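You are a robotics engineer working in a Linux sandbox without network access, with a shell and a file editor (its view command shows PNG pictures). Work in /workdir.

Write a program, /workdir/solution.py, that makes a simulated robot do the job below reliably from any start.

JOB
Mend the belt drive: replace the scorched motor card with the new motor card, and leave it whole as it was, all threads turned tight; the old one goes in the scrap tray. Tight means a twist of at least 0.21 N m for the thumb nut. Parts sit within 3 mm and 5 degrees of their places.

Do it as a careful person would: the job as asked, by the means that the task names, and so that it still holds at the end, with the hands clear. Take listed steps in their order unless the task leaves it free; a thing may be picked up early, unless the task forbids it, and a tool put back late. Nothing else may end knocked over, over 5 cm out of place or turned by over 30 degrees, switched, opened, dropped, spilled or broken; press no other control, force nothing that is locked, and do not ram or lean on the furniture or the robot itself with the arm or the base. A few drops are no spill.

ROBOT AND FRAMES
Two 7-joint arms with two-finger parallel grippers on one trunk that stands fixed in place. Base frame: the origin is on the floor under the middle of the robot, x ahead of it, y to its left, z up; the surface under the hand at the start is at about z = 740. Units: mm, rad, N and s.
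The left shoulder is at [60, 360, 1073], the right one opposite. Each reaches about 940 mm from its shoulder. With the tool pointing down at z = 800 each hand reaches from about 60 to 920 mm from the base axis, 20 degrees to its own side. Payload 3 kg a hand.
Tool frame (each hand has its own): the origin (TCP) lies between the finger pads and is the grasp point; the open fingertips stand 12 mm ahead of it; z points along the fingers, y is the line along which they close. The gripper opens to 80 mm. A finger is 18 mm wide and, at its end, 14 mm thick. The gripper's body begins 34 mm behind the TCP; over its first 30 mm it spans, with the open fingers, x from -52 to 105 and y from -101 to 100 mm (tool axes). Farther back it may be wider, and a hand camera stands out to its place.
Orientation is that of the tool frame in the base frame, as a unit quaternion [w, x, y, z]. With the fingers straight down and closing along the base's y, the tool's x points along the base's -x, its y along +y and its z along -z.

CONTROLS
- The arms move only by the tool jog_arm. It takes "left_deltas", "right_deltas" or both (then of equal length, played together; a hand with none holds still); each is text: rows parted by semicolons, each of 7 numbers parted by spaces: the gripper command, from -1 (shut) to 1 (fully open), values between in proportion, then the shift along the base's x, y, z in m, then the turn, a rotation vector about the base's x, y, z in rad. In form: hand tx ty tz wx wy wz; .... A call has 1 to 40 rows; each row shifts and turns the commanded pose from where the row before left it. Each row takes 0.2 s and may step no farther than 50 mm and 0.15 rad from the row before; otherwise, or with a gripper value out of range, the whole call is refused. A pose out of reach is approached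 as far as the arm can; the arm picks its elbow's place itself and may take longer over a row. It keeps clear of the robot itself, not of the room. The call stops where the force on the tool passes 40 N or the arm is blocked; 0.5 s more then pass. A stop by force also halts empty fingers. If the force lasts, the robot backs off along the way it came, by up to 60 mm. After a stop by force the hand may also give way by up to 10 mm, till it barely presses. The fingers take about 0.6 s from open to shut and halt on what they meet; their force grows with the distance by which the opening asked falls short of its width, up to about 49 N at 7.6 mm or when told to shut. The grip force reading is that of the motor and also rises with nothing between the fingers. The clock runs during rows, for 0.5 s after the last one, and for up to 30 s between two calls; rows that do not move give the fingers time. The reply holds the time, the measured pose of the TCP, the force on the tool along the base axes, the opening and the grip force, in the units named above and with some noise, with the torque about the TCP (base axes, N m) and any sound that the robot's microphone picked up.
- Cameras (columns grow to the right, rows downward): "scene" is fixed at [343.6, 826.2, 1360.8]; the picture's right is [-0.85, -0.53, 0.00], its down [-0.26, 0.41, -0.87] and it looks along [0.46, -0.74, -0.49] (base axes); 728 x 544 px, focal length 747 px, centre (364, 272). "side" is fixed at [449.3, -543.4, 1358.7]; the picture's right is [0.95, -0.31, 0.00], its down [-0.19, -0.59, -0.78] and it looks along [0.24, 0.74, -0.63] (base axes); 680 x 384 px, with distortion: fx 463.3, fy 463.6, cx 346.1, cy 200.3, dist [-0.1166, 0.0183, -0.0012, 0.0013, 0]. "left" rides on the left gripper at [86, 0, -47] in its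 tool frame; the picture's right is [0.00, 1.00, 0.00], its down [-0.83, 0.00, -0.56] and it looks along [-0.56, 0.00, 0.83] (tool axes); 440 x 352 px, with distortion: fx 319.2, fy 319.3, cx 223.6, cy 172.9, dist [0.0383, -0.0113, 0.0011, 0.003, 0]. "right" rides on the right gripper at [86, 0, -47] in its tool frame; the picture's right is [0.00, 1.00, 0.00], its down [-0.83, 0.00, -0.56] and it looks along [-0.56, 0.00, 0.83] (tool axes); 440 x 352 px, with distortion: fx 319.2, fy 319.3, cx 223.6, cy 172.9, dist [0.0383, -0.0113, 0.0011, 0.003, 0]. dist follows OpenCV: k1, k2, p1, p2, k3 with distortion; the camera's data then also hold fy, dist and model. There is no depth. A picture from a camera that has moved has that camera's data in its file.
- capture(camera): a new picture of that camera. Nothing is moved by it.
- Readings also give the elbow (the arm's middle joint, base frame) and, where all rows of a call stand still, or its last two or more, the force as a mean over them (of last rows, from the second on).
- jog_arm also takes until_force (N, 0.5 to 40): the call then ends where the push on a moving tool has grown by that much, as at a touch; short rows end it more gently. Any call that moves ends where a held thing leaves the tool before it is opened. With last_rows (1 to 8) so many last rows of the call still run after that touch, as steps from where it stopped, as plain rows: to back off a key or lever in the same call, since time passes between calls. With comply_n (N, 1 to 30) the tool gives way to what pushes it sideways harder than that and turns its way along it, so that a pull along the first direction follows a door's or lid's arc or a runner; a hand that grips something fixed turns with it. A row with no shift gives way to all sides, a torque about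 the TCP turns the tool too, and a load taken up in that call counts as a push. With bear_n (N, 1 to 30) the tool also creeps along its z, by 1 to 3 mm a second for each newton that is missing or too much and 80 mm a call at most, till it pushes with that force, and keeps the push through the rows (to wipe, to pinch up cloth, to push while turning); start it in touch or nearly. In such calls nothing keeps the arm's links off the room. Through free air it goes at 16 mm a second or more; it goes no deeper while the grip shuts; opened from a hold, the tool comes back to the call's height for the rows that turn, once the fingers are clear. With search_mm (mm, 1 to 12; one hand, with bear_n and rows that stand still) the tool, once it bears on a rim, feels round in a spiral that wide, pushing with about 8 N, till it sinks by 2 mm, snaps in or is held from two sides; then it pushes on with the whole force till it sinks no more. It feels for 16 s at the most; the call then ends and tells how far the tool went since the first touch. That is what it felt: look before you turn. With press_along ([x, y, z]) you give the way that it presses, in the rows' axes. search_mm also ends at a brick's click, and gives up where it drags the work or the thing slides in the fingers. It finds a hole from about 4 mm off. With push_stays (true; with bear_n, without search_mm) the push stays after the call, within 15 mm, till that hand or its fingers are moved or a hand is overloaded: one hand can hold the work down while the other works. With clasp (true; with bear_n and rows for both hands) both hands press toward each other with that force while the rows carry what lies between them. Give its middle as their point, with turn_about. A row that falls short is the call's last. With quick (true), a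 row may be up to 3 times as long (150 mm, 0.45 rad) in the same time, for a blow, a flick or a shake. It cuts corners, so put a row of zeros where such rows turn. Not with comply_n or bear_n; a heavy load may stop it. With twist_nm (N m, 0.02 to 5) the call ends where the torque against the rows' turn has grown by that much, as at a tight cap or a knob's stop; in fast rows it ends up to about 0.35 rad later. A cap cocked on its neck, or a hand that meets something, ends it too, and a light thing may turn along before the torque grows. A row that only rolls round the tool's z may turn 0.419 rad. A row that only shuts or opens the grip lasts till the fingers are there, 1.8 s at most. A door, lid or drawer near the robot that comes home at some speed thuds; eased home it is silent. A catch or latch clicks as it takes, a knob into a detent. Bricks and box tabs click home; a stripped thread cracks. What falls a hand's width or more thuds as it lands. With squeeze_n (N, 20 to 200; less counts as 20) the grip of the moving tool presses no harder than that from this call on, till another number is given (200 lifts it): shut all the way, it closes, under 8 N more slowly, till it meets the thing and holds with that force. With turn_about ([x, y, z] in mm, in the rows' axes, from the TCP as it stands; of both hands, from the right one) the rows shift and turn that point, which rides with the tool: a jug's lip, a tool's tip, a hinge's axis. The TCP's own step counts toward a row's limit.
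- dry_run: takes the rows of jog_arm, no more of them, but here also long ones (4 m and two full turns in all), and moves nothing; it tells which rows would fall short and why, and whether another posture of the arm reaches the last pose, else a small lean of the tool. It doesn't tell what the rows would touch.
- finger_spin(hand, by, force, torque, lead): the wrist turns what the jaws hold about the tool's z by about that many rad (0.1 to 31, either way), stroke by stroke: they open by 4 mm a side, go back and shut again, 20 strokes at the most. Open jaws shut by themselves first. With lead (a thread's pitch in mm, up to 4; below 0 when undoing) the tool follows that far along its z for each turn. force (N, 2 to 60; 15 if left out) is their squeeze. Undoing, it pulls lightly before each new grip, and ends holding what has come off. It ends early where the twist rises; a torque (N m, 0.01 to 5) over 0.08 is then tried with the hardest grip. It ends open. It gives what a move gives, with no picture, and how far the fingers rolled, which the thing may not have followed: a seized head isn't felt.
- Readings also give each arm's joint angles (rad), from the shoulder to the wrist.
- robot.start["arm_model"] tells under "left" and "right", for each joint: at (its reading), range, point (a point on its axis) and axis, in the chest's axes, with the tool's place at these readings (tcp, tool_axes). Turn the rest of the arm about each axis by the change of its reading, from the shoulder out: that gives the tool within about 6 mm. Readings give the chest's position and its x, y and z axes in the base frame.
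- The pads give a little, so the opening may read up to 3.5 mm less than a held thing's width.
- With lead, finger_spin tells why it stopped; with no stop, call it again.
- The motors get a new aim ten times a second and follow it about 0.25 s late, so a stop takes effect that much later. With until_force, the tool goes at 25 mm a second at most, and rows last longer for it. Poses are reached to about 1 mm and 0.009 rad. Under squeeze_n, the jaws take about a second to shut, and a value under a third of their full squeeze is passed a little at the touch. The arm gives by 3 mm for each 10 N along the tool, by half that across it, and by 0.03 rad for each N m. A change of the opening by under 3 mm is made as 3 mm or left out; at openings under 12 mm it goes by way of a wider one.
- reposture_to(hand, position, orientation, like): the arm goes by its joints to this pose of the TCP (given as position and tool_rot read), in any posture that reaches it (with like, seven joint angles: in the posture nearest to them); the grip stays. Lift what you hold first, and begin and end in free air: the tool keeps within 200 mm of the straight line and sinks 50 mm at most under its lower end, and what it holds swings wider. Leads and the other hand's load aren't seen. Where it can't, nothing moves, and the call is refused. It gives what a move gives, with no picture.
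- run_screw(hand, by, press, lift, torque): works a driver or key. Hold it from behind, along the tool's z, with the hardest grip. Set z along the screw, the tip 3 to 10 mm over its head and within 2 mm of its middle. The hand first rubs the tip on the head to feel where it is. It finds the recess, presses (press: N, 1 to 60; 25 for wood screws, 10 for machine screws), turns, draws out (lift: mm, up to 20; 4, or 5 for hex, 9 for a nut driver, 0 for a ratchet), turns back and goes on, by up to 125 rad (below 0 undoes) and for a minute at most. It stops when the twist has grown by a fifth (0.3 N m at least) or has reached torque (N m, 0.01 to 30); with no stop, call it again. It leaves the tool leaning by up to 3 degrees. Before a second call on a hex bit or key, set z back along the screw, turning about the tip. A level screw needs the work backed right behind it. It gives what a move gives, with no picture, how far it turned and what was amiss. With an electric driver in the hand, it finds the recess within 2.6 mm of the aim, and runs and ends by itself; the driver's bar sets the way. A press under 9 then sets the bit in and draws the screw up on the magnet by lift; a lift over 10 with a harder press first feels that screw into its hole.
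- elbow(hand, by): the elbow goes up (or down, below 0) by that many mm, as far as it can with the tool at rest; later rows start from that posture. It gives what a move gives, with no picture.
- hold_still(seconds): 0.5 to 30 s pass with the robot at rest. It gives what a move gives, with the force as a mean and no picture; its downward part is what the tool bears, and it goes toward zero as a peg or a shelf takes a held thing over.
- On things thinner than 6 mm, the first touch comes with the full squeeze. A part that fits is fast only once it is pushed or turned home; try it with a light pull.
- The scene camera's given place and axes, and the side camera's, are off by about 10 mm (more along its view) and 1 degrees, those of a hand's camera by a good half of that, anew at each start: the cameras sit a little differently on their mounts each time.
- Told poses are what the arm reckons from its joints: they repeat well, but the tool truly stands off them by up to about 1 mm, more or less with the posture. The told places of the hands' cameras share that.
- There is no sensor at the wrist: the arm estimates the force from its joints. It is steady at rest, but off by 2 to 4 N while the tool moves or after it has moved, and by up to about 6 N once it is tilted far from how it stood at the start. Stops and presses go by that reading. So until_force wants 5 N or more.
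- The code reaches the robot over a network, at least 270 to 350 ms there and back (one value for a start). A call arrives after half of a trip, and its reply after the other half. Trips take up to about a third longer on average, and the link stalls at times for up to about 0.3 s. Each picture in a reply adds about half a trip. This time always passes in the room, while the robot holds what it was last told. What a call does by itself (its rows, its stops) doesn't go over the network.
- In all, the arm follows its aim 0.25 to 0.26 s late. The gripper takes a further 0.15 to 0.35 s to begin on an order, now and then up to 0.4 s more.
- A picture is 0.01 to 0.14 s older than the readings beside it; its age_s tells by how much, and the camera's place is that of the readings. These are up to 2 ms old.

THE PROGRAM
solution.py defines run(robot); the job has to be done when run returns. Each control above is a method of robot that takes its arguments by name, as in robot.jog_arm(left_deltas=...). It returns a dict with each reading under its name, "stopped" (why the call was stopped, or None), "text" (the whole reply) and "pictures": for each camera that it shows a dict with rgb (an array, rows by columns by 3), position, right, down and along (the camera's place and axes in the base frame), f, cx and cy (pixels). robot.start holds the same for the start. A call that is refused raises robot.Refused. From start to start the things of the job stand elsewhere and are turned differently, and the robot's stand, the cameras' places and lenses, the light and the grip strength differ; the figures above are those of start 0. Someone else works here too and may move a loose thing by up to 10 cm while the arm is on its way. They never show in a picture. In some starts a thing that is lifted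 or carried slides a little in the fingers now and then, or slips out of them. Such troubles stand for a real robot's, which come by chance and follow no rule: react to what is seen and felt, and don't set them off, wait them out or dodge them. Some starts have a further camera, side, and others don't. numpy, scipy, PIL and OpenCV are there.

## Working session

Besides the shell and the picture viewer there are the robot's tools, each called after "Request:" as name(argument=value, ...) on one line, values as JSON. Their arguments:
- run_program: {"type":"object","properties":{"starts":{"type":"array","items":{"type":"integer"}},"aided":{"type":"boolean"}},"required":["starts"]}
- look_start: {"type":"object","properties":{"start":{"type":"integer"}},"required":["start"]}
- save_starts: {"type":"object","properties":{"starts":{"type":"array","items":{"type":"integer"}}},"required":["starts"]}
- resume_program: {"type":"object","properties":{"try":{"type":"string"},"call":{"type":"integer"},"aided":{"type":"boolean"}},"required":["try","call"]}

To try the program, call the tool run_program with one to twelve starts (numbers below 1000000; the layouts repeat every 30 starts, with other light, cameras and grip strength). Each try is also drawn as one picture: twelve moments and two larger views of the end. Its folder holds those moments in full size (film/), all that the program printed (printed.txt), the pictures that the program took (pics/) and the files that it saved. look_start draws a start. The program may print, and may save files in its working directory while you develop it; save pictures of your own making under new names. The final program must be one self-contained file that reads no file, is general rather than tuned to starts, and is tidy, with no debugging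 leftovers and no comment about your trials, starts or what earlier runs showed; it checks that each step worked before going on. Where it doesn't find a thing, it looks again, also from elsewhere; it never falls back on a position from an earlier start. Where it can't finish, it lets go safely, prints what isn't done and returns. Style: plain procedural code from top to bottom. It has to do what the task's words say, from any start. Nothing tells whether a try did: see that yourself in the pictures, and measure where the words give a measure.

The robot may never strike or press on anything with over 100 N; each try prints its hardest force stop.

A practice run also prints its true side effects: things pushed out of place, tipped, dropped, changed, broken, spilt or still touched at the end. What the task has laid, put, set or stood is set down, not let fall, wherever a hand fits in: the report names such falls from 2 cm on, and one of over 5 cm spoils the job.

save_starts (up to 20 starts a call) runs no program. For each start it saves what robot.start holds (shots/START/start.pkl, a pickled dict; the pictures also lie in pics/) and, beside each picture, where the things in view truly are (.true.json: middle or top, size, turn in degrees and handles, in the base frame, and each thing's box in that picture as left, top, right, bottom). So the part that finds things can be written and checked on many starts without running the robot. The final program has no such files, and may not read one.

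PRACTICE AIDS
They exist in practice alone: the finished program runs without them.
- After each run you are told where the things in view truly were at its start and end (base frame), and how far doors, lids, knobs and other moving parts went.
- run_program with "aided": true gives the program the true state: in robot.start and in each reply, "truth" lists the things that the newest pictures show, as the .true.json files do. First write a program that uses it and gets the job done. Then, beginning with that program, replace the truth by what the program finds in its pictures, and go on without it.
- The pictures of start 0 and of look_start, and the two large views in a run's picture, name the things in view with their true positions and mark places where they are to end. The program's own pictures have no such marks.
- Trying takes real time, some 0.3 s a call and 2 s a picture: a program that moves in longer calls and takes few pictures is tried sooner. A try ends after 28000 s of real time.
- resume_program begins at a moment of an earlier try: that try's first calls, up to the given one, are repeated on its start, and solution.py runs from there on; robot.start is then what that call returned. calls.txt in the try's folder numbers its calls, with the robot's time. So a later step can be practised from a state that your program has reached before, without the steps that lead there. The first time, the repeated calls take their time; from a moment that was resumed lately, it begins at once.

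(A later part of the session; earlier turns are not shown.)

```bash
cd /workdir && sed -n '/STEP 4 /,/STEP 11 /p' runs/016_start0/log.txt | grep -v -E "wind_back|stroke" | cut -c1-215 | sed 's/stopped in row//; s/, as far along as.*//' | head -170
```

```text
==== STEP 4 park thumb nut t=111 call=52
#53 117/247 l go<travel<inspect [624.0, 176.8, 973.5] y-90 l0 e -0.4 0.8 -0.5|0.0 0.2 -0.2 F -1 -0 -2 Tz -0.18 w 79.9 0.1 j-69 
#54 PIC 15 left inspect<reach_for<undo_nut
   recognise drive True (624.3 99.5 740.0|-88.8 0.0 0.0) edge 0.85 like 0.58 share 1.00
     TRUE drive chassis [623.0, 99.0, 810.0] -90.0 0 [740.0, 881.0]
#55 119/252 l go<reach_for<undo_nut [622.6, 175.3, 944.6] y-89 l0 e -0.3 -1.0 0.6|-0.0 0.2 -0.3 F -1 1 -5 Tz 0.03 w 42.1 0.2 j-67 
#56 121/253 l go<settle<reach_for [623.1, 177.2, 906.0] y-89 l0 e 0.2 0.9 0.0|0.0 -0.2 0.1 F -3 1 -2 Tz 0.05 w 42.1 0.0 j-65 
#57 122/255 l go<settle<reach_for [623.4, 175.4, 905.3] y-89 l0 e 0.5 -0.9 -0.7|-0.1 -0.2 0.1 F -1 1 -3 Tz 0.1 w 42.1 0.1 j-65 
#58 124/257 l go<settle<reach_for [622.5, 176.4, 906.7] y-89 l0 e -0.4 0.1 0.7|-0.1 -0.2 0.1 F -1 -1 -2 Tz 0.07 w 42.1 0.0 j-65 
#59 126/260 l feel<reach_for<undo_nut [622.5, 177.3, 883.9] y-89 l0 e 0.0 0.9 -0.1|-0.0 -0.0 0.0 F 0 1 -4 Tz 0.17 w 42.1 0.0 j-65 
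#76 192/495 l feel<undo_nut<park [622.6, 177.1, 902.2] y88 l2 e -0.4 0.7 0.0|0.0 0.0 -0.5 F -1 0 -3 Tz -0.07 w 26.7 49.3 j105 
#77 196/508 l go<travel<lower [584.1, -120.5, 929.0] y0 l0 e 0.1 -0.5 -1.0|0.3 -0.3 0.1 F -1 -0 -3 Tz 0.05 w 26.7 48.8 j47 
#78 PIC 16 left measure_grasp<lower<park
   grasp thumb nut [-0.32 -0.17  0.03 -0.03  2.16  0.  ] ['0.68', '0.68'] (584.0 -120.6 915.0|0.1 1.8 0.4)
     TRUE thumb nut [583.0, -120.0, 925.0] 45.0 3 [915.0, 934.0]
     TRUE thumb nut [623.0, 22.0, 878.0] -90.0 0 [870.0, 887.0]
#79 199/517 l go<settle<lower [583.8, -119.9, 764.7] y-0 l2 e 0.1 -0.1 0.7|-0.1 0.1 -0.2 F -1 1 -2 Tz 0.14 w 26.7 48.8 j48 
#80 201/522 l feel<lower<park [583.8, -120.2, 754.0] y-0 l2 e 0.0 -0.3 2.0|0.0 0.1 -0.1 F -2 2 1 Tz 0.15 w 26.7 49.2 j48 
#81 203/527 l set_jaws<let_go<park [583.9, -120.2, 754.0] y-0 l2 e 0.1 0.0 0.0|-0.0 -0.1 0.0 F -0 -0 -3 Tz 0.17 w 41.6 0.1 j48 
#82 204/530 l go<let_go<park [583.8, -119.6, 791.6] y-0 l2 e -0.1 0.6 -2.4|-0.0 -0.0 0.0 F 0 1 -4 Tz -0.24 w 41.6 0.2 j48 
==== STEP 5 park thumb nut t=204 call=82
#83 206/533 l go<travel<inspect [583.4, -119.4, 930.4] y-0 l2 e -0.4 0.2 0.4|-0.0 -0.0 -0.0 F -2 0 -3 Tz -0.2 w 41.6 0.1 j47 
#84 211/539 l go<travel<inspect [625.6, 22.2, 974.7] y-89 l0 e -0.2 -0.4 0.7|-0.1 -0.2 0.1 F -1 0 -4 Tz 0.05 w 79.7 0.2 j-51 
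#85 PIC 17 left inspect<reach_for<undo_nut
   recognise drive True (621.2 99.0 740.0|-89.0 0.0 0.0) edge 0.94 like 0.72 share 0.24
     TRUE drive chassis [623.0, 99.0, 810.0] -90.0 0 [740.0, 881.0]
#86 213/543 l go<reach_for<undo_nut [623.3, 22.1, 944.2] y-89 l0 e 0.8 -0.1 0.2|0.3 0.0 -0.0 F -1 0 -2 Tz 0.0 w 41.6 0.0 j-50 
#87 214/546 l go<settle<reach_for [621.7, 22.8, 904.9] y-89 l0 e -0.8 0.6 -1.1|-0.3 0.3 -0.0 F -1 0 -3 Tz 0.05 w 41.6 0.0 j-50 
#88 216/549 l go<settle<reach_for [623.2, 21.6, 906.3] y-89 l0 e 0.7 -0.6 0.3|0.0 0.0 -0.0 F 1 1 -2 Tz 0.04 w 41.6 0.0 j-49 
#89 218/551 l go<settle<reach_for [623.0, 22.4, 906.3] y-89 l0 e 0.5 0.2 0.3|0.0 0.0 -0.0 F -1 0 -3 Tz 0.05 w 41.6 0.2 j-49 
#90 220/554 l feel<reach_for<undo_nut [622.2, 22.2, 884.3] y-89 l0 e -0.8 -0.2 0.3|0.0 0.0 0.0 F -1 1 -3 Tz 0.15 w 41.6 0.1 j-49 
#107 285/783 l feel<undo_nut<park [622.4, 22.3, 902.7] y76 l1 e -0.4 0.0 0.5|-0.0 -0.0 0.2 F -2 -1 -3 Tz -0.07 w 26.7 49.1 j105 
#108 294/810 l go<travel<lower [763.7, 96.2, 929.6] y-180 l0 e -0.3 0.2 -0.4|0.1 0.1 0.1 F -1 -1 -3 Tz 0.03 w 26.7 49.2 j-148 
#109 PIC 18 left measure_grasp<lower<park
   grasp thumb nut [-1.44 -0.19  0.37 -0.01 -4.   -0.  ] ['1.00', '0.68'] (761.3 96.4 915.3|-179.9 -4.1 -0.1)
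     TRUE thumb nut [583.0, -120.0, 748.0] 45.0 0 [740.0, 757.0]
     TRUE thumb nut [764.0, 96.0, 924.0] -106.0 1 [915.0, 933.0]
#110 297/820 l go<settle<lower [765.3, 95.7, 764.9] y-180 l4 e -0.1 -0.1 0.4|-0.0 0.1 -0.1 F -1 2 -3 Tz 0.17 w 26.7 48.6 j-144 
#111 298/825 l feel<lower<park [765.2, 95.6, 753.5] y-180 l4 e -0.1 -0.1 1.0|0.0 0.0 -0.0 F -2 2 -0 Tz 0.17 w 26.7 48.7 j-144 
#112 300/828 l set_jaws<let_go<park [765.7, 95.7, 753.0] y-180 l4 e 0.5 0.1 -0.5|-0.0 -0.1 -0.0 F -1 2 -0 Tz 0.15 w 41.6 0.1 j-144 
#113 302/830 l go<let_go<park [765.3, 95.5, 792.2] y-180 l4 e -0.4 -0.2 -0.8|0.0 0.1 0.0 F -2 1 -3 Tz -0.12 w 41.6 0.2 j-144 
==== STEP 6 park cover t=302 call=113
#114 303/833 l go<travel<inspect [765.4, 95.3, 930.0] y-180 l4 e 0.1 -0.2 0.0|0.0 0.0 -0.1 F -1 1 -3 Tz -0.16 w 41.6 0.0 j-146 
#115 308/839 l go<travel<inspect [621.0, 99.5, 977.3] y-89 l0 e -0.2 0.5 -0.7|0.0 -0.3 -0.0 F -1 0 -2 Tz 0.0 w 79.7 0.2 j-58 
#116 PIC 19 left inspect<reach_for<pick
   recognise drive True (623.0 98.9 740.0|-89.2 0.0 0.0) edge 0.97 like 0.71 share 0.73
     TRUE drive chassis [623.0, 99.0, 810.0] -90.0 0 [740.0, 881.0]
#117 310/843 l go<reach_for<pick [623.4, 99.0, 948.9] y-89 l0 e 0.4 0.1 0.9|0.1 0.4 0.1 F -0 -1 -2 Tz 0.04 w 39.7 0.0 j-58 
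#118 312/846 l go<settle<reach_for [622.8, 98.6, 909.6] y-89 l0 e -0.2 -0.3 -0.4|0.0 -0.3 0.2 F -0 -1 -2 Tz 0.18 w 39.7 0.2 j-56 
#119 314/848 l feel<reach_for<pick [622.9, 98.6, 888.1] y-89 l0 e 0.1 0.0 0.1|0.0 -0.0 0.0 F -1 -1 -2 Tz 0.13 w 39.7 0.0 j-56 
#120 315/852 l set_jaws<grasp<pick [623.3, 98.6, 888.2] y-89 l0 e 0.4 0.0 0.1|0.0 0.0 -0.3 F 0 -1 -2 Tz -0.11 w 13.8 49.6 j-56 
   took cover (623.0 98.9 788.0|-89.2 0.0 0.0) [0.27 0.   0.2  0.   0.   0.  ]
#121 318/863 l feel<pick<park [623.2, 98.3, 940.8] y-89 l0 e -0.1 -0.3 -0.4|-0.0 0.0 0.3 F -1 -0 -6 Tz -0.2 w 13.8 49.2 j-57 
#122 322/871 l go<travel<lower [632.1, 324.1, 1004.9] y-90 l0 e 0.1 0.4 -0.3|0.1 0.2 0.2 F -2 -0 -6 Tz -0.11 w 13.8 48.9 j-84 
#123 PIC 20 left measure_grasp<lower<park
   grasp cover [ 0.6  -0.06 -0.02  0.35  0.34 -1.08] ['0.96', '0.96'] (631.0 325.4 904.9|-88.8 0.4 -0.6)
     TRUE drive cover [631.0, 324.0, 958.0] -90.0 0 [904.0, 1013.0]
#124 325/878 l go<settle<lower [632.2, 323.4, 850.2] y-91 l1 e 0.1 0.0 0.2|-0.1 -0.2 -0.4 F -1 1 -4 Tz 0.21 w 13.8 49.5 j-82 
#125 327/882 l feel<lower<park [631.7, 323.5, 840.2] y-91 l0 e -0.5 0.1 2.2|0.3 0.3 0.2 F -1 0 -6 Tz 0.19 w 13.8 48.4 j-81 [' 4 (left hand): FORCE
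#126 328/885 l set_jaws<let_go<park [631.8, 323.5, 840.4] y-91 l1 e 0.1 0.0 0.2|-0.4 -0.2 -0.0 F 0 1 -4 Tz 0.1 w 40.0 0.1 j-82 
#127 330/888 l go<let_go<park [631.3, 323.6, 879.9] y-91 l1 e -0.5 0.1 -0.5|-0.1 0.1 -0.0 F -0 -0 -2 Tz -0.17 w 40.0 0.1 j-83 
==== STEP 7 park air filter t=330 call=127
#128 334/893 l go<travel<travel [400.3, 520.2, 1100.5] y-0 l0 e 0.3 0.2 0.5|-0.3 0.1 -0.2 F -1 1 -2 Tz -0.11 w 40.0 0.1 j-27 
#129 339/899 r go<travel<inspect [622.6, 98.7, 952.8] y91 l0 e -0.4 -0.2 0.8|0.1 -0.1 -0.1 F -0 0 -1 Tz 0.18 w 79.9 0.2 j-46 
#130 PIC 21 right inspect<reach_for<pick
   recognise drive True (623.6 99.1 740.0|-90.8 0.0 0.0) edge 0.82 like 0.96 share 0.74
     TRUE drive chassis [623.0, 99.0, 810.0] -90.0 0 [740.0, 881.0]
#131 342/904 r go<reach_for<pick [623.3, 99.2, 921.2] y89 l0 e -0.1 0.1 -0.8|-0.1 0.2 0.1 F 0 1 0 Tz 0.07 w 75.9 0.0 j-44 
#132 344/906 r go<settle<reach_for [623.8, 99.6, 884.1] y89 l0 e 0.4 0.5 0.1|0.1 -0.2 0.1 F 0 0 -1 Tz 0.17 w 75.9 0.0 j-44 
#133 346/909 r feel<reach_for<pick [624.1, 99.5, 862.1] y89 l0 e 0.3 -0.1 0.1|-0.0 0.0 -0.0 F 0 -0 -1 Tz 0.12 w 75.9 0.1 j-44 
#134 348/914 r set_jaws<grasp<pick [624.1, 99.5, 862.1] y89 l0 e 0.0 0.0 0.0|0.0 0.2 0.0 F 0 -0 -1 Tz 0.13 w 57.5 24.2 j-44 
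   took air filter (623.4 99.1 849.0|-90.6 0.0 0.0) [0.43 0.   0.1  0.   0.   0.  ]
#135 350/918 r feel<pick<park [623.9, 99.7, 872.4] y89 l0 e -0.2 0.2 0.3|-0.0 0.0 -0.0 F -0 -0 -2 Tz 0.14 w 57.5 24.7 j-44 
#136 354/929 r go<travel<lower [595.4, -337.3, 929.7] y179 l0 e -0.2 -1.3 -0.3|-0.0 -0.3 -0.6 F -0 -0 -0 Tz 0.18 w 57.5 23.4 j-173 
#137 PIC 22 right measure_grasp<lower<park
   grasp air filter [ 0.33  0.22 -0.3  -0.05 -0.95 -0.07] ['0.98', '0.21'] (595.6 -337.5 917.0|-0.5 0.6 -0.0)
     TRUE air filter [596.0, -337.0, 924.0] 0.0 0 [917.0, 931.0]
#138 357/938 r go<settle<lower [595.6, -334.6, 762.4] y180 l1 e -0.1 1.2 -0.3|-0.1 0.3 0.4 F 0 -0 -0 Tz 0.06 w 57.5 24.1 j-164 
#139 358/941 r go<settle<lower [595.8, -336.4, 763.4] y180 l1 e 0.1 -0.6 0.7|0.2 -0.2 -0.0 F 0 -0 -1 Tz 0.0 w 57.5 23.6 j-164 
#140 360/944 r go<settle<lower [596.0, -335.4, 762.3] y180 l1 e 0.3 0.4 -0.4|0.2 -0.2 -0.0 F -0 0 -1 Tz 0.25 w 57.5 24.0 j-164 
#141 361/947 r go<settle<lower [595.7, -335.7, 762.5] y180 l1 e 0.0 0.1 -0.2|-0.2 0.4 -0.1 F 1 1 -1 Tz 0.11 w 57.5 23.7 j-164 
#142 363/951 r feel<lower<park [595.4, -336.5, 753.2] y180 l1 e -0.3 -0.8 2.5|-0.0 -0.1 0.0 F 0 0 -0 Tz 0.06 w 57.5 23.6 j-163 [' 4 (right hand): FORCE
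#143 364/954 r set_jaws<let_go<park [595.4, -336.5, 753.1] y180 l1 e 0.0 0.0 -0.1|-0.0 0.0 0.1 F 0 0 0 Tz 0.05 w 75.6 0.2 j-163 
#144 366/957 r go<let_go<park [595.6, -336.2, 793.1] y180 l1 e 0.2 0.3 0.0|0.0 -0.0 -0.1 F -1 0 -1 Tz 0.16 w 75.6 0.0 j-165 
==== STEP 8 park fan plate t=366 call=144
#145 373/967 r go<travel<travel [400.0, -519.8, 1099.6] y0 l0 e 0.0 0.2 -0.4|-0.1 0.0 0.0 F -1 1 -0 Tz 0.17 w 75.6 0.0 j-35 
#146 378/972 l go<travel<inspect [623.5, 98.7, 939.0] y-91 l0 e -0.1 -0.4 0.0|-0.3 0.0 -0.1 F -0 2 -2 Tz -0.08 w 79.9 0.1 j-59 
#147 PIC 23 left inspect<reach_for<pick
   recognise drive True (623.5 98.2 740.0|-89.6 0.0 0.0) edge 0.82 like 0.98 share 0.76
     TRUE drive chassis [623.0, 99.0, 810.0] -90.0 0 [740.0, 881.0]
#148 380/976 l go<reach_for<pick [623.3, 98.6, 909.2] y-90 l0 e -0.2 0.4 0.2|0.4 -0.1 -0.1 F 0 0 -3 Tz 0.06 w 69.9 0.0 j-56 
#149 381/978 l go<settle<reach_for [623.9, 98.3, 870.4] y-90 l0 e 0.4 0.1 -0.6|-0.3 -0.0 0.0 F -2 0 -1 Tz 0.12 w 69.9 0.1 j-55 
#150 383/981 l feel<reach_for<pick [623.8, 97.6, 848.9] y-90 l0 e -0.1 -0.7 -0.1|-0.0 -0.0 -0.1 F -1 0 -3 Tz 0.14 w 69.9 0.0 j-54 
#151 385/986 l set_jaws<grasp<pick [623.6, 97.7, 849.0] y-90 l0 e -0.2 0.1 0.1|0.0 0.0 0.0 F -1 -0 -4 Tz 0.16 w 49.7 48.8 j-54 
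   took fan plate (623.5 98.2 832.0|-89.4 0.0 0.0) [ 0.6  0.  -0.   0.   0.   0. ]
#152 389/995 l feel<pick<park [623.7, 98.0, 903.8] y-90 l0 e 0.1 0.3 0.8|0.0 0.0 -0.0 F -0 0 -3 Tz -0.12 w 49.7 48.9 j-56 
#153 393/1004 l go<travel<lower [620.2, 539.0, 929.4] y-90 l0 e 0.2 -0.4 -0.6|0.2 0.1 0.5 F -0 1 -4 Tz -0.02 w 49.7 48.8 j-104 
#154 PIC 24 left measure_grasp<lower<park
   grasp fan plate [ 1.28 -0.05 -0.94  0.27 -0.25 -0.04] ['0.81', '0.81'] (620.0 540.3 913.4|-89.5 -0.0 -0.4)
     TRUE fan plate [620.0, 540.0, 923.0] -90.0 0 [912.0, 934.0]
#155 396/1011 l go<settle<lower [620.2, 539.4, 766.1] y-90 l0 e 0.1 0.7 0.1|0.2 0.0 -0.0 F -2 0 -4 Tz 0.23 w 49.7 48.6 j-100 
#156 397/1014 l go<settle<lower [620.1, 538.4, 766.4] y-90 l0 e 0.0 -0.3 0.4|-0.2 -0.2 -0.1 F -2 1 -5 Tz 0.13 w 49.7 48.9 j-100 
#157 399/1018 l feel<lower<park [619.7, 538.3, 757.0] y-90 l0 e -0.4 -0.1 3.0|-0.1 0.2 0.1 F -1 0 -3 Tz 0.2 w 49.7 49.7 j-100 [' 4 (left hand): FORCE
#158 400/1021 l set_jaws<let_go<park [619.6, 538.2, 757.0] y-90 l0 e -0.1 -0.1 0.0|-0.1 -0.1 -0.0 F -1 0 -4 Tz 0.2 w 69.7 0.0 j-100 
#159 402/1023 l go<let_go<park [619.5, 538.6, 796.6] y-90 l0 e -0.1 0.4 -0.4|0.1 0.1 0.0 F 0 1 -4 Tz -0.12 w 69.7 0.1 j-101 
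==== STEP 9 park card comb t=402 call=159
#160 404/1025 l go<travel<inspect [619.5, 538.5, 930.1] y-90 l1 e 0.0 -0.1 0.1|0.2 -0.3 -0.1 F -1 -0 -2 Tz -0.01 w 69.7 0.0 j-104 
#161 408/1032 l go<travel<inspect [605.0, 140.0, 928.8] y-180 l22 e 0.8 -0.1 0.6|0.6 0.1 -0.3 F 1 0 -3 Tz -0.18 w 79.7 0.1 j-124 
#162 PIC 25 left inspect<reach_for<pick
   recognise drive True (624.4 99.2 740.0|-89.3 0.0 0.0) edge 0.78 like 0.63 share 0.85
     TRUE drive chassis [623.0, 99.0, 810.0] -90.0 0 [740.0, 881.0]
#163 411/1037 l go<reach_for<pick [604.0, 140.8, 881.5] y-179 l22 e -0.7 -0.0 -0.5|-0.0 -0.1 0.1 F -2 -1 -2 Tz 0.08 w 22.4 0.1 j-113 
#164 412/1039 l go<settle<reach_for [604.5, 140.5, 844.4] y-179 l22 e -0.2 -0.3 0.4|-0.3 0.2 0.1 F -2 0 -3 Tz 0.13 w 22.4 0.1 j-107 
#165 415/1043 l feel<reach_for<pick [605.5, 139.9, 826.1] y-179 l22 e 1.0 -0.6 4.1|0.1 0.1 -0.1 F -0 0 -2 Tz 0.16 w 21.9 0.0 j-104 [' 6 (left hand): FORCE
!!!! Trying again: the fingers did not get round the card comb.
#166 420/1051 l feel<draw_back [604.7, 140.9, 928.4] y-179 l22 e -0.8 1.0 0.2|-0.1 -0.0 -0.0 F -2 0 -2 Tz -0.33 w 22.4 0.1 j-124 
#167 422/1053 l go<travel<inspect [604.7, 141.0, 928.4] y-179 l22 e -0.2 -0.0 0.2|-0.0 -0.3 0.0 F -2 -0 -3 Tz -0.32 w 79.9 0.2 j-123 
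#168 PIC 26 left inspect<reach_for<pick
   recognise drive True (624.7 99.0 740.0|-89.3 0.0 0.0) edge 0.76 like 0.64 share 0.85
     TRUE drive chassis [623.0, 99.0, 810.0] -90.0 0 [740.0, 881.0]
#169 425/1058 l go<reach_for<pick [605.3, 140.5, 881.7] y-179 l22 e 0.1 0.0 -0.3|-0.0 -0.3 0.0 F -2 -0 -1 Tz 0.03 w 21.9 0.1 j-113 
#170 426/1060 l go<settle<reach_for [605.2, 140.0, 844.3] y-179 l22 e -0.0 -0.5 0.3|-0.3 0.3 0.1 F -0 -0 -2 Tz 0.26 w 21.9 0.1 j-107 
#171 429/1064 l feel<reach_for<pick [605.8, 139.9, 825.7] y-179 l22 e 0.6 -0.1 3.7|0.1 0.0 0.0 F -1 -1 -1 Tz 0.13 w 21.6 0.0 j-103 [' 6 (left hand): FORCE
#172 430/1067 l set_jaws<grasp<pick [605.9, 140.3, 825.7] y-179 l22 e 0.1 0.4 0.0|0.0 0.0 0.0 F -0 -1 -2 Tz 0.09 w 13.2 49.2 j-103 
   took card comb (624.2 140.7 804.0|-89.2 0.0 0.0) [-1.87  0.    3.12  0.    0.    0.  ]
#173 432/1071 l feel<pick<park [605.7, 140.5, 840.4] y-179 l22 e -0.2 0.2 -0.3|0.0 0.0 -0.0 F -0 -1 -5 Tz -0.2 w 13.2 49.4 j-106 
#174 436/1080 l go<travel<lower [588.9, -215.8, 928.6] y-180 l22 e -0.7 0.2 0.4|0.1 -0.3 0.0 F -1 2 -1 Tz 0.11 w 13.2 48.8 j-105 
#175 PIC 27 left measure_grasp<lower<park
   grasp card comb [-1.85 -0.    2.01  0.05 -1.61 -0.62] ['1.00', '1.00'] (606.5 -215.6 907.6|-89.4 -0.1 -1.3)
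     TRUE card comb [607.0, -216.0, 917.0] -90.0 1 [907.0, 927.0]
#176 439/1087 l go<settle<lower [590.1, -216.2, 770.5] y-181 l23 e 0.2 -0.2 -0.1|-0.2 0.3 -0.2 F -1 -0 -3 Tz 0.01 w 13.2 48.6 j-98 
#177 440/1089 l go<settle<lower [590.3, -216.5, 770.6] y-181 l24 e 0.4 -0.5 0.0|0.1 -0.0 -0.2 F 0 0 -2 Tz 0.01 w 13.2 49.4 j-98 
#178 442/1092 l go<settle<lower [589.8, -215.4, 770.7] y-180 l24 e -0.1 0.6 0.1|0.1 -0.0 0.3 F -2 2 -1 Tz 0.0 w 13.2 49.3 j-97 
#179 443/1095 l go<settle<lower [589.9, -215.8, 769.6] y-181 l24 e 0.0 0.2 -1.0|0.2 0.1 -0.3 F -1 2 -3 Tz -0.04 w 13.2 48.7 j-98 
#180 445/1098 l feel<lower<park [590.5, -216.3, 761.8] y-181 l24 e 0.6 -0.5 3.2|-0.1 -0.1 -0.0 F -1 1 2 Tz 0.14 w 13.2 49.4 j-98 
#181 446/1101 l set_jaws<let_go<park [590.5, -216.5, 761.9] y-181 l24 e 0.0 -0.2 0.1|0.1 -0.0 0.0 F 0 -1 -2 Tz 0.18 w 22.1 0.1 j-98 
#182 448/1103 l go<let_go<park [590.2, -215.9, 799.6] y-181 l24 e -0.3 0.6 -2.3|0.0 -0.0 -0.0 F -0 1 -2 Tz -0.3 w 22.1 0.1 j-99 
==== STEP 10 park card comb t=448 call=182
#183 450/1106 l go<travel<inspect [589.5, -216.0, 927.8] y-181 l24 e -0.7 -0.1 -0.4|0.0 -0.0 -0.0 F -0 -0 -3 Tz -0.06 w 22.1 0.0 j-105 
#184 454/1110 l go<travel<inspect [606.4, 57.0, 928.2] y-179 l22 e 0.3 0.2 0.0|-0.3 0.1 0.1 F -1 0 -4 Tz 0.04 w 79.9 0.1 j-115 
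#185 PIC 28 left inspect<reach_for<pick
   recognise drive True (622.7 98.9 740.0|-89.3 0.0 0.0) edge 0.73 like 0.58 share 0.81
     TRUE drive chassis [623.0, 99.0, 810.0] -90.0 0 [740.0, 881.0]
#186 457/1116 l go<reach_for<pick [603.9, 56.1, 881.8] y-179 l22 e -0.2 -0.5 -0.2|0.1 -0.3 0.2 F -1 1 -2 Tz 0.1 w 22.1 0.0 j-107 
#187 458/1118 l go<settle<reach_for [604.3, 56.9, 844.3] y-180 l22 e 0.2 0.3 0.3|-0.1 0.2 -0.3 F -0 1 0 Tz 0.11 w 22.1 0.0 j-103 
#188 460/1121 l feel<reach_for<pick [604.7, 58.2, 826.0] y-180 l22 e 0.4 1.3 4.0|-0.1 0.1 -0.0 F -0 2 -2 Tz 0.1 w 21.9 0.1 j-101 [' 6 (left hand): FORCE
#189 462/1124 l set_jaws<grasp<pick [604.4, 56.6, 826.8] y-180 l22 e -0.3 -1.6 0.8|0.0 0.0 0.0 F -0 -0 -2 Tz -0.02 w 13.2 48.8 j-101 
   took card comb (623.1 56.8 804.0|-89.5 0.0 0.0) [-1.95  0.    4.28  0.    0.    0.  ]
#190 464/1128 l feel<pick<park [604.6, 57.3, 841.6] y-180 l22 e 0.2 0.7 -0.2|0.0 0.0 -0.0 F -1 1 -2 Tz -0.11 w 13.2 49.6 j-103 
#191 469/1141 l go<travel<lower [738.1, 598.5, 928.2] y-135 l22 e -0.6 -0.2 0.0|0.2 0.1 0.3 F -0 0 -3 Tz 0.08 w 13.2 48.6 j-131 
#192 PIC 29 left measure_grasp<lower<park
   grasp card comb [-1.52  0.08  1.9   0.06 -1.94 -0.67] ['1.00', '1.00'] (750.5 611.2 907.3|-44.0 -0.0 -1.9)
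     TRUE card comb [751.0, 611.0, 916.0] -45.0 0 [907.0, 926.0]
#193 472/1147 l go<settle<lower [739.0, 598.8, 770.9] y-136 l24 e 0.0 -0.2 0.5|-0.1 -0.1 -0.3 F -2 0 -1 Tz 0.05 w 13.2 49.4 j-121 
#194 474/1151 l feel<lower<park [738.8, 598.8, 762.2] y-136 l24 e -0.2 0.0 3.8|-0.1 0.1 -0.0 F -0 -1 -1 Tz 0.19 w 13.2 49.1 j-120 [' 4 (left hand): FORCE
#195 476/1153 l set_jaws<let_go<park [738.8, 598.8, 762.1] y-136 l24 e 0.0 0.0 -0.1|0.0 0.0 0.0 F -0 -1 -1 Tz 0.18 w 22.1 0.0 j-120 
#196 477/1155 l go<let_go<park [739.3, 599.2, 801.8] y-136 l24 e 0.5 0.4 -0.3|0.1 0.0 0.0 F -1 1 -3 Tz -0.16 w 22.1 0.0 j-123 
==== STEP 11 scrap_old_card  t=477 call=196
```

```bash
cd /workdir && for s in 37 41 35 59 52; do echo "--- $s"; sed -n '/STEP 9 /,/STEP 11 /p' runs/016_start$s/log.txt | grep -E "feel<reach_for|took|grasp card|TRUE card comb|recognise|feel<lower|TRUE drive|40 N|stopped in row" | cut -c1-190 | sed 's/stopped in row//; s/, as far along as.*//' ; done | head -130; grep -n "comb" dev/e*.py | cut -c1-220 | head -20
```

```text
--- 37
   recognise drive True (632.2 23.2 740.0|-89.4 0.0 0.0) edge 0.72 like 0.57 share 0.84
     TRUE drive chassis [632.0, 22.0, 810.0] -90.0 0 [740.0, 881.0]
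#168 417/1056 l feel<reach_for<pick [612.6, 64.1, 827.1] y-179 l22 e 0.5 -0.9 5.1|0.0 -0.0 -0.1 F 0 1 -0 Tz -0.12 w 21.7 0.1 j-105 [' 6 (left hand): FORCE
   recognise drive True (632.3 23.1 740.0|-89.4 0.0 0.0) edge 0.71 like 0.56 share 0.84
     TRUE drive chassis [632.0, 22.0, 810.0] -90.0 0 [740.0, 881.0]
#174 431/1076 l feel<reach_for<pick [612.8, 64.1, 826.5] y-179 l22 e 0.7 -0.3 4.5|0.0 0.0 -0.0 F 1 1 0 Tz -0.07 w 22.4 0.0 j-104 [' 6 (left hand): FORCE
   recognise drive True (632.1 23.0 740.0|-89.4 0.0 0.0) edge 0.72 like 0.58 share 0.84
     TRUE drive chassis [632.0, 22.0, 810.0] -90.0 0 [740.0, 881.0]
#180 445/1095 l feel<reach_for<pick [611.9, 64.4, 827.8] y-179 l22 e 0.0 -0.1 5.8|0.1 0.0 0.0 F 1 0 -1 Tz -0.11 w 22.4 0.1 j-105 [' 6 (left hand): FORCE
   recognise drive True (632.1 23.1 740.0|-89.4 0.0 0.0) edge 0.72 like 0.58 share 0.84
     TRUE drive chassis [632.0, 22.0, 810.0] -90.0 0 [740.0, 881.0]
#188 462/1117 l feel<reach_for<pick [612.1, 64.4, 827.7] y-179 l22 e 0.0 -0.8 5.7|0.1 0.0 0.0 F 1 0 -1 Tz -0.05 w 22.4 0.0 j-104 [' 6 (left hand): FORCE
   recognise drive True (632.1 23.0 740.0|-89.4 0.0 0.0) edge 0.71 like 0.57 share 0.84
     TRUE drive chassis [632.0, 22.0, 810.0] -90.0 0 [740.0, 881.0]
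#194 476/1136 l feel<reach_for<pick [612.2, 64.5, 828.4] y-179 l22 e 0.0 -0.3 6.4|0.0 -0.0 -0.0 F -1 0 0 Tz -0.17 w 22.4 0.1 j-104 [' 6 (left hand): FORCE
--- 41
   recognise drive True (679.9 42.0 740.0|-90.7 0.0 0.0) edge 0.72 like 0.59 share 0.87
     TRUE drive chassis [680.0, 42.0, 810.0] -91.0 0 [740.0, 881.0]
#165 412/1052 l feel<reach_for<pick [661.2, 84.1, 833.4] y-181 l22 e 0.1 0.5 11.4|0.0 0.1 0.0 F -1 -1 -1 Tz -0.01 w 22.0 0.0 j-119 [' 5 (left hand): FORCE
   recognise drive True (679.8 42.1 740.0|-90.7 0.0 0.0) edge 0.73 like 0.60 share 0.88
     TRUE drive chassis [680.0, 42.0, 810.0] -91.0 0 [740.0, 881.0]
#171 426/1071 l feel<reach_for<pick [661.5, 83.4, 826.3] y-181 l22 e 0.6 -0.1 4.3|0.1 -0.0 0.0 F 0 -2 -2 Tz 0.06 w 22.0 0.0 j-118 [' 6 (left hand): FORCE
   recognise drive True (679.9 41.9 740.0|-90.6 0.0 0.0) edge 0.73 like 0.60 share 0.88
     TRUE drive chassis [680.0, 42.0, 810.0] -91.0 0 [740.0, 881.0]
#177 440/1091 l feel<reach_for<pick [662.1, 83.1, 825.9] y-181 l22 e 0.7 -0.5 3.9|0.1 -0.0 0.0 F -0 -1 -2 Tz -0.03 w 21.8 0.1 j-117 [' 6 (left hand): FORCE
   took card comb (680.3 83.8 804.0|-90.6 0.0 0.0) [-1.84  0.    3.75  0.    0.    0.  ]
   grasp card comb [-1.51 -0.08  4.46  0.01  1.17  0.23] ['1.00', '0.77'] (668.9 -167.8 905.8|-90.5 -0.3 1.4)
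     TRUE card comb [669.0, -169.0, 916.0] -90.0 1 [906.0, 926.0]
#186 456/1125 l feel<lower<park [649.2, -168.7, 762.7] y-180 l21 e -0.1 -0.7 2.0|0.0 -0.1 -0.1 F -1 -1 -1 Tz 0.03 w 13.0 44.8 j-110 [' 4 (left hand): FORCE
   recognise drive True (680.2 42.2 740.0|-90.5 0.0 0.0) edge 0.69 like 0.52 share 0.87
     TRUE drive chassis [680.0, 42.0, 810.0] -91.0 0 [740.0, 881.0]
#194 479/1157 r feel<reach_for<pick [661.0, 1.7, 826.0] y180 l22 e 0.7 1.3 4.0|-0.0 -0.0 0.0 F -0 2 0 Tz 0.08 w 21.5 0.0 j-108 [' 6 (right hand): FORCE
   took card comb (679.6 0.2 804.0|-90.7 0.0 0.0) [-1.53  0.    3.86  0.    0.    0.  ]
   grasp card comb [-0.71  0.24  3.28  0.02 -1.76  0.05] ['0.73', '0.73'] (644.2 -252.5 906.9|0.3 0.2 -1.7)
     TRUE card comb [668.0, -169.0, 749.0] -90.0 0 [740.0, 759.0]
     TRUE card comb [644.0, -253.0, 916.0] 0.0 0 [906.0, 926.0]
#204 501/1205 r feel<lower<park [644.7, -271.9, 762.7] y-90 l24 e 1.2 -0.3 3.4|-0.2 0.0 -0.1 F -1 -0 -2 Tz 0.19 w 13.0 45.5 j59 [' 4 (right hand): FORCE
--- 35
   recognise drive True (624.1 40.1 740.0|-89.8 0.0 0.0) edge 0.72 like 0.57 share 0.86
     TRUE drive chassis [624.0, 41.0, 810.0] -90.0 0 [740.0, 881.0]
#155 389/933 l feel<reach_for<pick [605.3, 80.9, 826.2] y-180 l22 e 1.0 -1.1 4.2|0.0 -0.1 -0.0 F 0 -0 8 Tz 0.06 w 21.8 0.1 j-113 
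   recognise drive True (624.0 40.2 740.0|-89.8 0.0 0.0) edge 0.73 like 0.56 share 0.85
     TRUE drive chassis [624.0, 41.0, 810.0] -90.0 0 [740.0, 881.0]
#161 403/953 l feel<reach_for<pick [605.6, 81.0, 826.3] y-179 l22 e 0.6 -0.7 4.3|-0.0 0.1 0.1 F -0 0 1 Tz -0.05 w 21.8 0.2 j-112 [' 6 (left hand): FORCE
   recognise drive True (624.0 40.0 740.0|-89.9 0.0 0.0) edge 0.73 like 0.57 share 0.86
     TRUE drive chassis [624.0, 41.0, 810.0] -90.0 0 [740.0, 881.0]
#167 416/971 l feel<reach_for<pick [606.1, 81.1, 826.7] y-180 l22 e 0.5 -0.8 4.7|0.1 -0.0 0.0 F 1 1 2 Tz 0.05 w 21.8 0.1 j-112 [' 6 (left hand): FORCE
   recognise drive True (623.9 40.1 740.0|-89.9 0.0 0.0) edge 0.74 like 0.57 share 0.85
     TRUE drive chassis [624.0, 41.0, 810.0] -90.0 0 [740.0, 881.0]
#173 431/990 l feel<reach_for<pick [604.8, 81.0, 826.3] y-180 l22 e -0.5 -1.0 4.3|0.7 -0.2 0.1 F -0 0 3 Tz 0.01 w 22.1 0.1 j-111 [' 6 (left hand): FORCE
   recognise drive True (624.1 40.3 740.0|-89.9 0.0 0.0) edge 0.72 like 0.58 share 0.86
     TRUE drive chassis [624.0, 41.0, 810.0] -90.0 0 [740.0, 881.0]
#180 446/1011 l feel<reach_for<pick [605.8, 81.2, 826.0] y-180 l22 e 0.0 -0.4 4.0|-0.1 -0.0 -0.0 F 1 2 1 Tz 0.01 w 21.4 0.1 j-110 [' 6 (left hand): FORCE
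   took card comb (624.2 82.1 804.0|-89.5 0.0 0.0) [-2.05  0.    3.49  0.    0.    0.  ]
   grasp card comb [-2.13 -0.02  3.46  0.01 -0.4  -0.12] ['1.00', '1.00'] (620.2 516.5 906.0|44.7 -0.2 -0.2)
     TRUE card comb [619.0, 517.0, 916.0] 45.0 0 [907.0, 926.0]
#189 464/1046 l feel<lower<park [633.6, 502.9, 761.6] y-45 l22 e 0.7 -0.3 1.6|-0.0 -0.0 0.0 F 0 0 1 Tz -0.16 w 13.1 49.5 j-44 [' 4 (left hand): FORCE
   recognise drive True (624.2 40.0 740.0|-89.8 0.0 0.0) edge 0.70 like 0.52 share 0.87
     TRUE drive chassis [624.0, 41.0, 810.0] -90.0 0 [740.0, 881.0]
#197 481/1068 l feel<reach_for<pick [606.7, -2.5, 828.6] y-180 l22 e 0.8 0.0 6.6|-0.0 0.0 0.1 F -0 2 2 Tz -0.12 w 21.8 0.0 j-107 [' 6 (left hand): FORCE
   recognise drive True (624.2 40.1 740.0|-89.8 0.0 0.0) edge 0.70 like 0.50 share 0.86
     TRUE drive chassis [624.0, 41.0, 810.0] -90.0 0 [740.0, 881.0]
#203 494/1086 l feel<reach_for<pick [605.7, -1.4, 826.4] y-180 l22 e 0.4 0.6 4.4|-0.0 0.1 -0.0 F 0 2 2 Tz -0.16 w 21.4 0.1 j-106 [' 6 (left hand): FORCE
   recognise drive True (624.1 40.2 740.0|-89.8 0.0 0.0) edge 0.67 like 0.51 share 0.87
     TRUE drive chassis [624.0, 41.0, 810.0] -90.0 0 [740.0, 881.0]
#211 510/1106 l feel<reach_for<pick [605.5, -1.2, 826.7] y-180 l22 e 0.7 -0.1 4.7|-0.1 -0.0 -0.0 F 1 0 1 Tz -0.13 w 22.1 0.0 j-105 [' 6 (left hand): FORCE
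   recognise drive True (624.2 40.2 740.0|-89.9 0.0 0.0) edge 0.67 like 0.51 share 0.86
     TRUE drive chassis [624.0, 41.0, 810.0] -90.0 0 [740.0, 881.0]
#217 524/1124 l feel<reach_for<pick [606.6, -1.2, 829.9] y-180 l22 e 1.2 0.2 7.9|0.0 0.1 0.0 F 0 0 2 Tz -0.05 w 22.4 0.0 j-105 [' 6 (left hand): FORCE
   recognise drive True (624.4 40.1 740.0|-89.8 0.0 0.0) edge 0.66 like 0.51 share 0.85
     TRUE drive chassis [624.0, 41.0, 810.0] -90.0 0 [740.0, 881.0]
#223 538/1142 l feel<reach_for<pick [605.6, -2.3, 828.8] y-180 l22 e 0.3 -0.8 6.8|-0.1 -0.0 -0.0 F 1 2 2 Tz 0.07 w 22.4 0.1 j-104 [' 6 (left hand): FORCE
--- 59
   recognise drive True (671.1 19.5 740.0|-90.7 0.0 0.0) edge 0.72 like 0.58 share 0.89
     TRUE drive chassis [672.0, 20.0, 810.0] -91.0 0 [740.0, 881.0]
#180 452/1107 r feel<reach_for<pick [653.2, 61.0, 825.4] y179 l22 e 1.0 -1.1 3.4|0.1 0.1 -0.1 F -0 0 1 Tz 0.32 w 21.8 0.2 j-102 [' 6 (right hand): FORCE
   took card comb (671.3 61.3 804.0|-90.7 0.0 0.0) [-1.84  0.    3.03  0.    0.    0.  ]
   grasp card comb [-0.63  0.23  3.71  0.03 -2.35 -0.28] ['1.00', '1.00'] (643.9 -167.7 906.0|0.2 0.0 -2.7)
     TRUE card comb [644.0, -167.0, 915.0] 0.0 2 [904.0, 926.0]
#190 474/1155 r feel<lower<park [642.9, -187.7, 766.4] y-90 l24 e 0.2 0.2 6.8|-0.0 0.0 -0.0 F -0 1 -1 Tz 0.24 w 13.3 36.4 j73 [' 4 (right hand): FORCE
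   grasp card comb [-0.5   0.29  3.57  0.02 -7.14 -0.32] ['1.00', '1.00'] (644.5 -170.0 748.6|-0.1 0.2 -4.6)
     TRUE card comb [644.0, -169.0, 758.0] 0.0 4 [745.0, 770.0]
#197 482/1173 r feel<lower<park [644.0, -188.4, 762.5] y-90 l29 e 0.1 -0.3 3.1|-0.0 0.0 -0.1 F -1 1 0 Tz 0.13 w 13.3 36.1 j67 [' 4 (right hand): FORCE
   recognise drive True (670.9 19.4 740.0|-90.7 0.0 0.0) edge 0.66 like 0.49 share 0.81
     TRUE drive chassis [672.0, 20.0, 810.0] -91.0 0 [740.0, 881.0]
#205 502/1203 r feel<reach_for<pick [651.7, -20.4, 825.6] y179 l22 e 0.5 1.8 3.6|-0.0 -0.0 0.0 F 2 2 1 Tz 0.28 w 21.4 0.0 j-101 [' 6 (right hand): FORCE
   took card comb (669.8 -22.5 804.0|-90.8 0.0 0.0) [-1.27  0.    2.85  0.    0.    0.  ]
   grasp card comb [-0.93  0.18  3.44  0.04 -0.87  0.19] ['0.90', '0.92'] (645.0 -335.4 907.2|-0.1 0.1 -0.9)
     TRUE card comb [645.0, -335.0, 917.0] 0.0 1 [907.0, 927.0]
#214 524/1250 r feel<lower<park [644.3, -356.1, 761.1] y-90 l23 e 0.5 -1.0 1.6|-0.0 -0.0 0.1 F 0 -1 0 Tz 0.11 w 13.3 35.8 j61 [' 4 (right hand): FORCE
--- 52
   recognise drive True (671.7 180.0 740.0|-91.1 0.0 0.0) edge 0.74 like 0.59 share 0.83
     TRUE drive chassis [673.0, 180.0, 810.0] -90.0 0 [740.0, 881.0]
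#170 419/1029 l feel<reach_for<pick [653.5, 223.0, 829.6] y-181 l22 e -0.2 0.2 7.6|0.0 0.1 0.0 F -0 2 0 Tz -0.09 w 22.2 0.0 j-127 [' 6 (left hand): the force on the tool passed
   recognise drive True (671.7 180.2 740.0|-91.1 0.0 0.0) edge 0.71 like 0.60 share 0.83
     TRUE drive chassis [673.0, 180.0, 810.0] -90.0 0 [740.0, 881.0]
#176 433/1048 l feel<reach_for<pick [654.3, 222.9, 829.9] y-181 l22 e -0.1 0.0 7.9|0.0 0.1 -0.0 F -1 2 -0 Tz 0.01 w 21.6 0.1 j-127 [' 6 (left hand): FORCE
   recognise drive True (671.9 180.1 740.0|-91.1 0.0 0.0) edge 0.68 like 0.59 share 0.83
     TRUE drive chassis [673.0, 180.0, 810.0] -90.0 0 [740.0, 881.0]
#182 447/1065 l feel<reach_for<pick [654.9, 223.2, 830.0] y-181 l22 e 1.1 -0.1 8.0|0.1 -0.0 0.0 F -3 3 -2 Tz -0.11 w 21.8 0.0 j-126 [' 6 (left hand): FORCE
   recognise drive True (672.0 180.0 740.0|-91.1 0.0 0.0) edge 0.71 like 0.59 share 0.83
     TRUE drive chassis [673.0, 180.0, 810.0] -90.0 0 [740.0, 881.0]
#188 461/1084 l feel<reach_for<pick [653.8, 222.0, 828.2] y-181 l22 e -0.2 -1.1 6.2|-0.0 -0.1 0.0 F 0 2 1 Tz 0.0 w 21.6 0.0 j-125 [' 6 (left hand): FORCE
   recognise drive True (671.5 180.0 740.0|-91.1 0.0 0.0) edge 0.69 like 0.60 share 0.83
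     TRUE drive chassis [673.0, 180.0, 810.0] -90.0 0 [740.0, 881.0]
#194 475/1101 l feel<reach_for<pick [655.0, 221.9, 828.5] y-181 l22 e 0.9 -0.9 6.5|0.0 -0.0 -0.0 F 1 -1 -0 Tz -0.13 w 22.2 0.0 j-124 [' 6 (left hand): FORCE
dev/e1.py:37:    r=move(h,D(42,0,820),until_force=6,tag='probe comb'); snap(h,'probe1');snap('scene','sc1'); snap('side','sd1')
dev/e2.py:12:    def combpose(cx,z,dx=0,dy=0): return D(cx+dx,-15+dy,z)
dev/e2.py:13:    move(h,combpose(42,930),R,grip=gv(22))
dev/e2.py:14:    move(h,combpose(42,880),step=20); snap(h,'c_above')
dev/e2.py:15:    move(h,combpose(42,819),until_force=6,tag='comb down'); snap(h,'c_at'); snap('scene','c_sc'); snap('side','c_sd')
dev/e2.py:18:    shift(h,[0,0,20],step=10,wait=2); showtruth(snap(h,'c_up'),'comb','chassis')
dev/e2.py:20:        move(h,combpose(42,835,dx,dy))
dev/e2.py:21:        move(h,combpose(42,815,dx,dy),until_force=8,tag='refit %g %g'%(dx,dy))
dev/e2.py:22:        showtruth(snap(h,'c_refit%d_%d'%(dx,dy)),'comb')
dev/e2.py:24:    move(h,combpose(42,930),step=20); snap(h,'c_high')
dev/e2.py:28:    grip(h,22); showtruth(snap(h,'c_down'),'comb')
dev/e2.py:30:    move(h,combpose(-42,930),R,grip=gv(22))
dev/e2.py:31:    move(h,combpose(-42,880),step=20)
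dev/e2.py:32:    move(h,combpose(-42,819),until_force=6,tag='comb2 down'); snap(h,'c2_at')
dev/e2.py:35:    move(h,combpose(-42,930),step=20)
dev/e2.py:40:    grip(h,22); showtruth(snap(h,'c2_down'),'comb')
dev/e3.py:24:        move(h,C(0,15*s,930)); snap(h,'comb_hand')
dev/e3.py:26:        move(h,D(cx,15*s,815),until_force=8,tag='comb in'); grip(h,19); showtruth(snap(h,'comb_in'),'comb')
```

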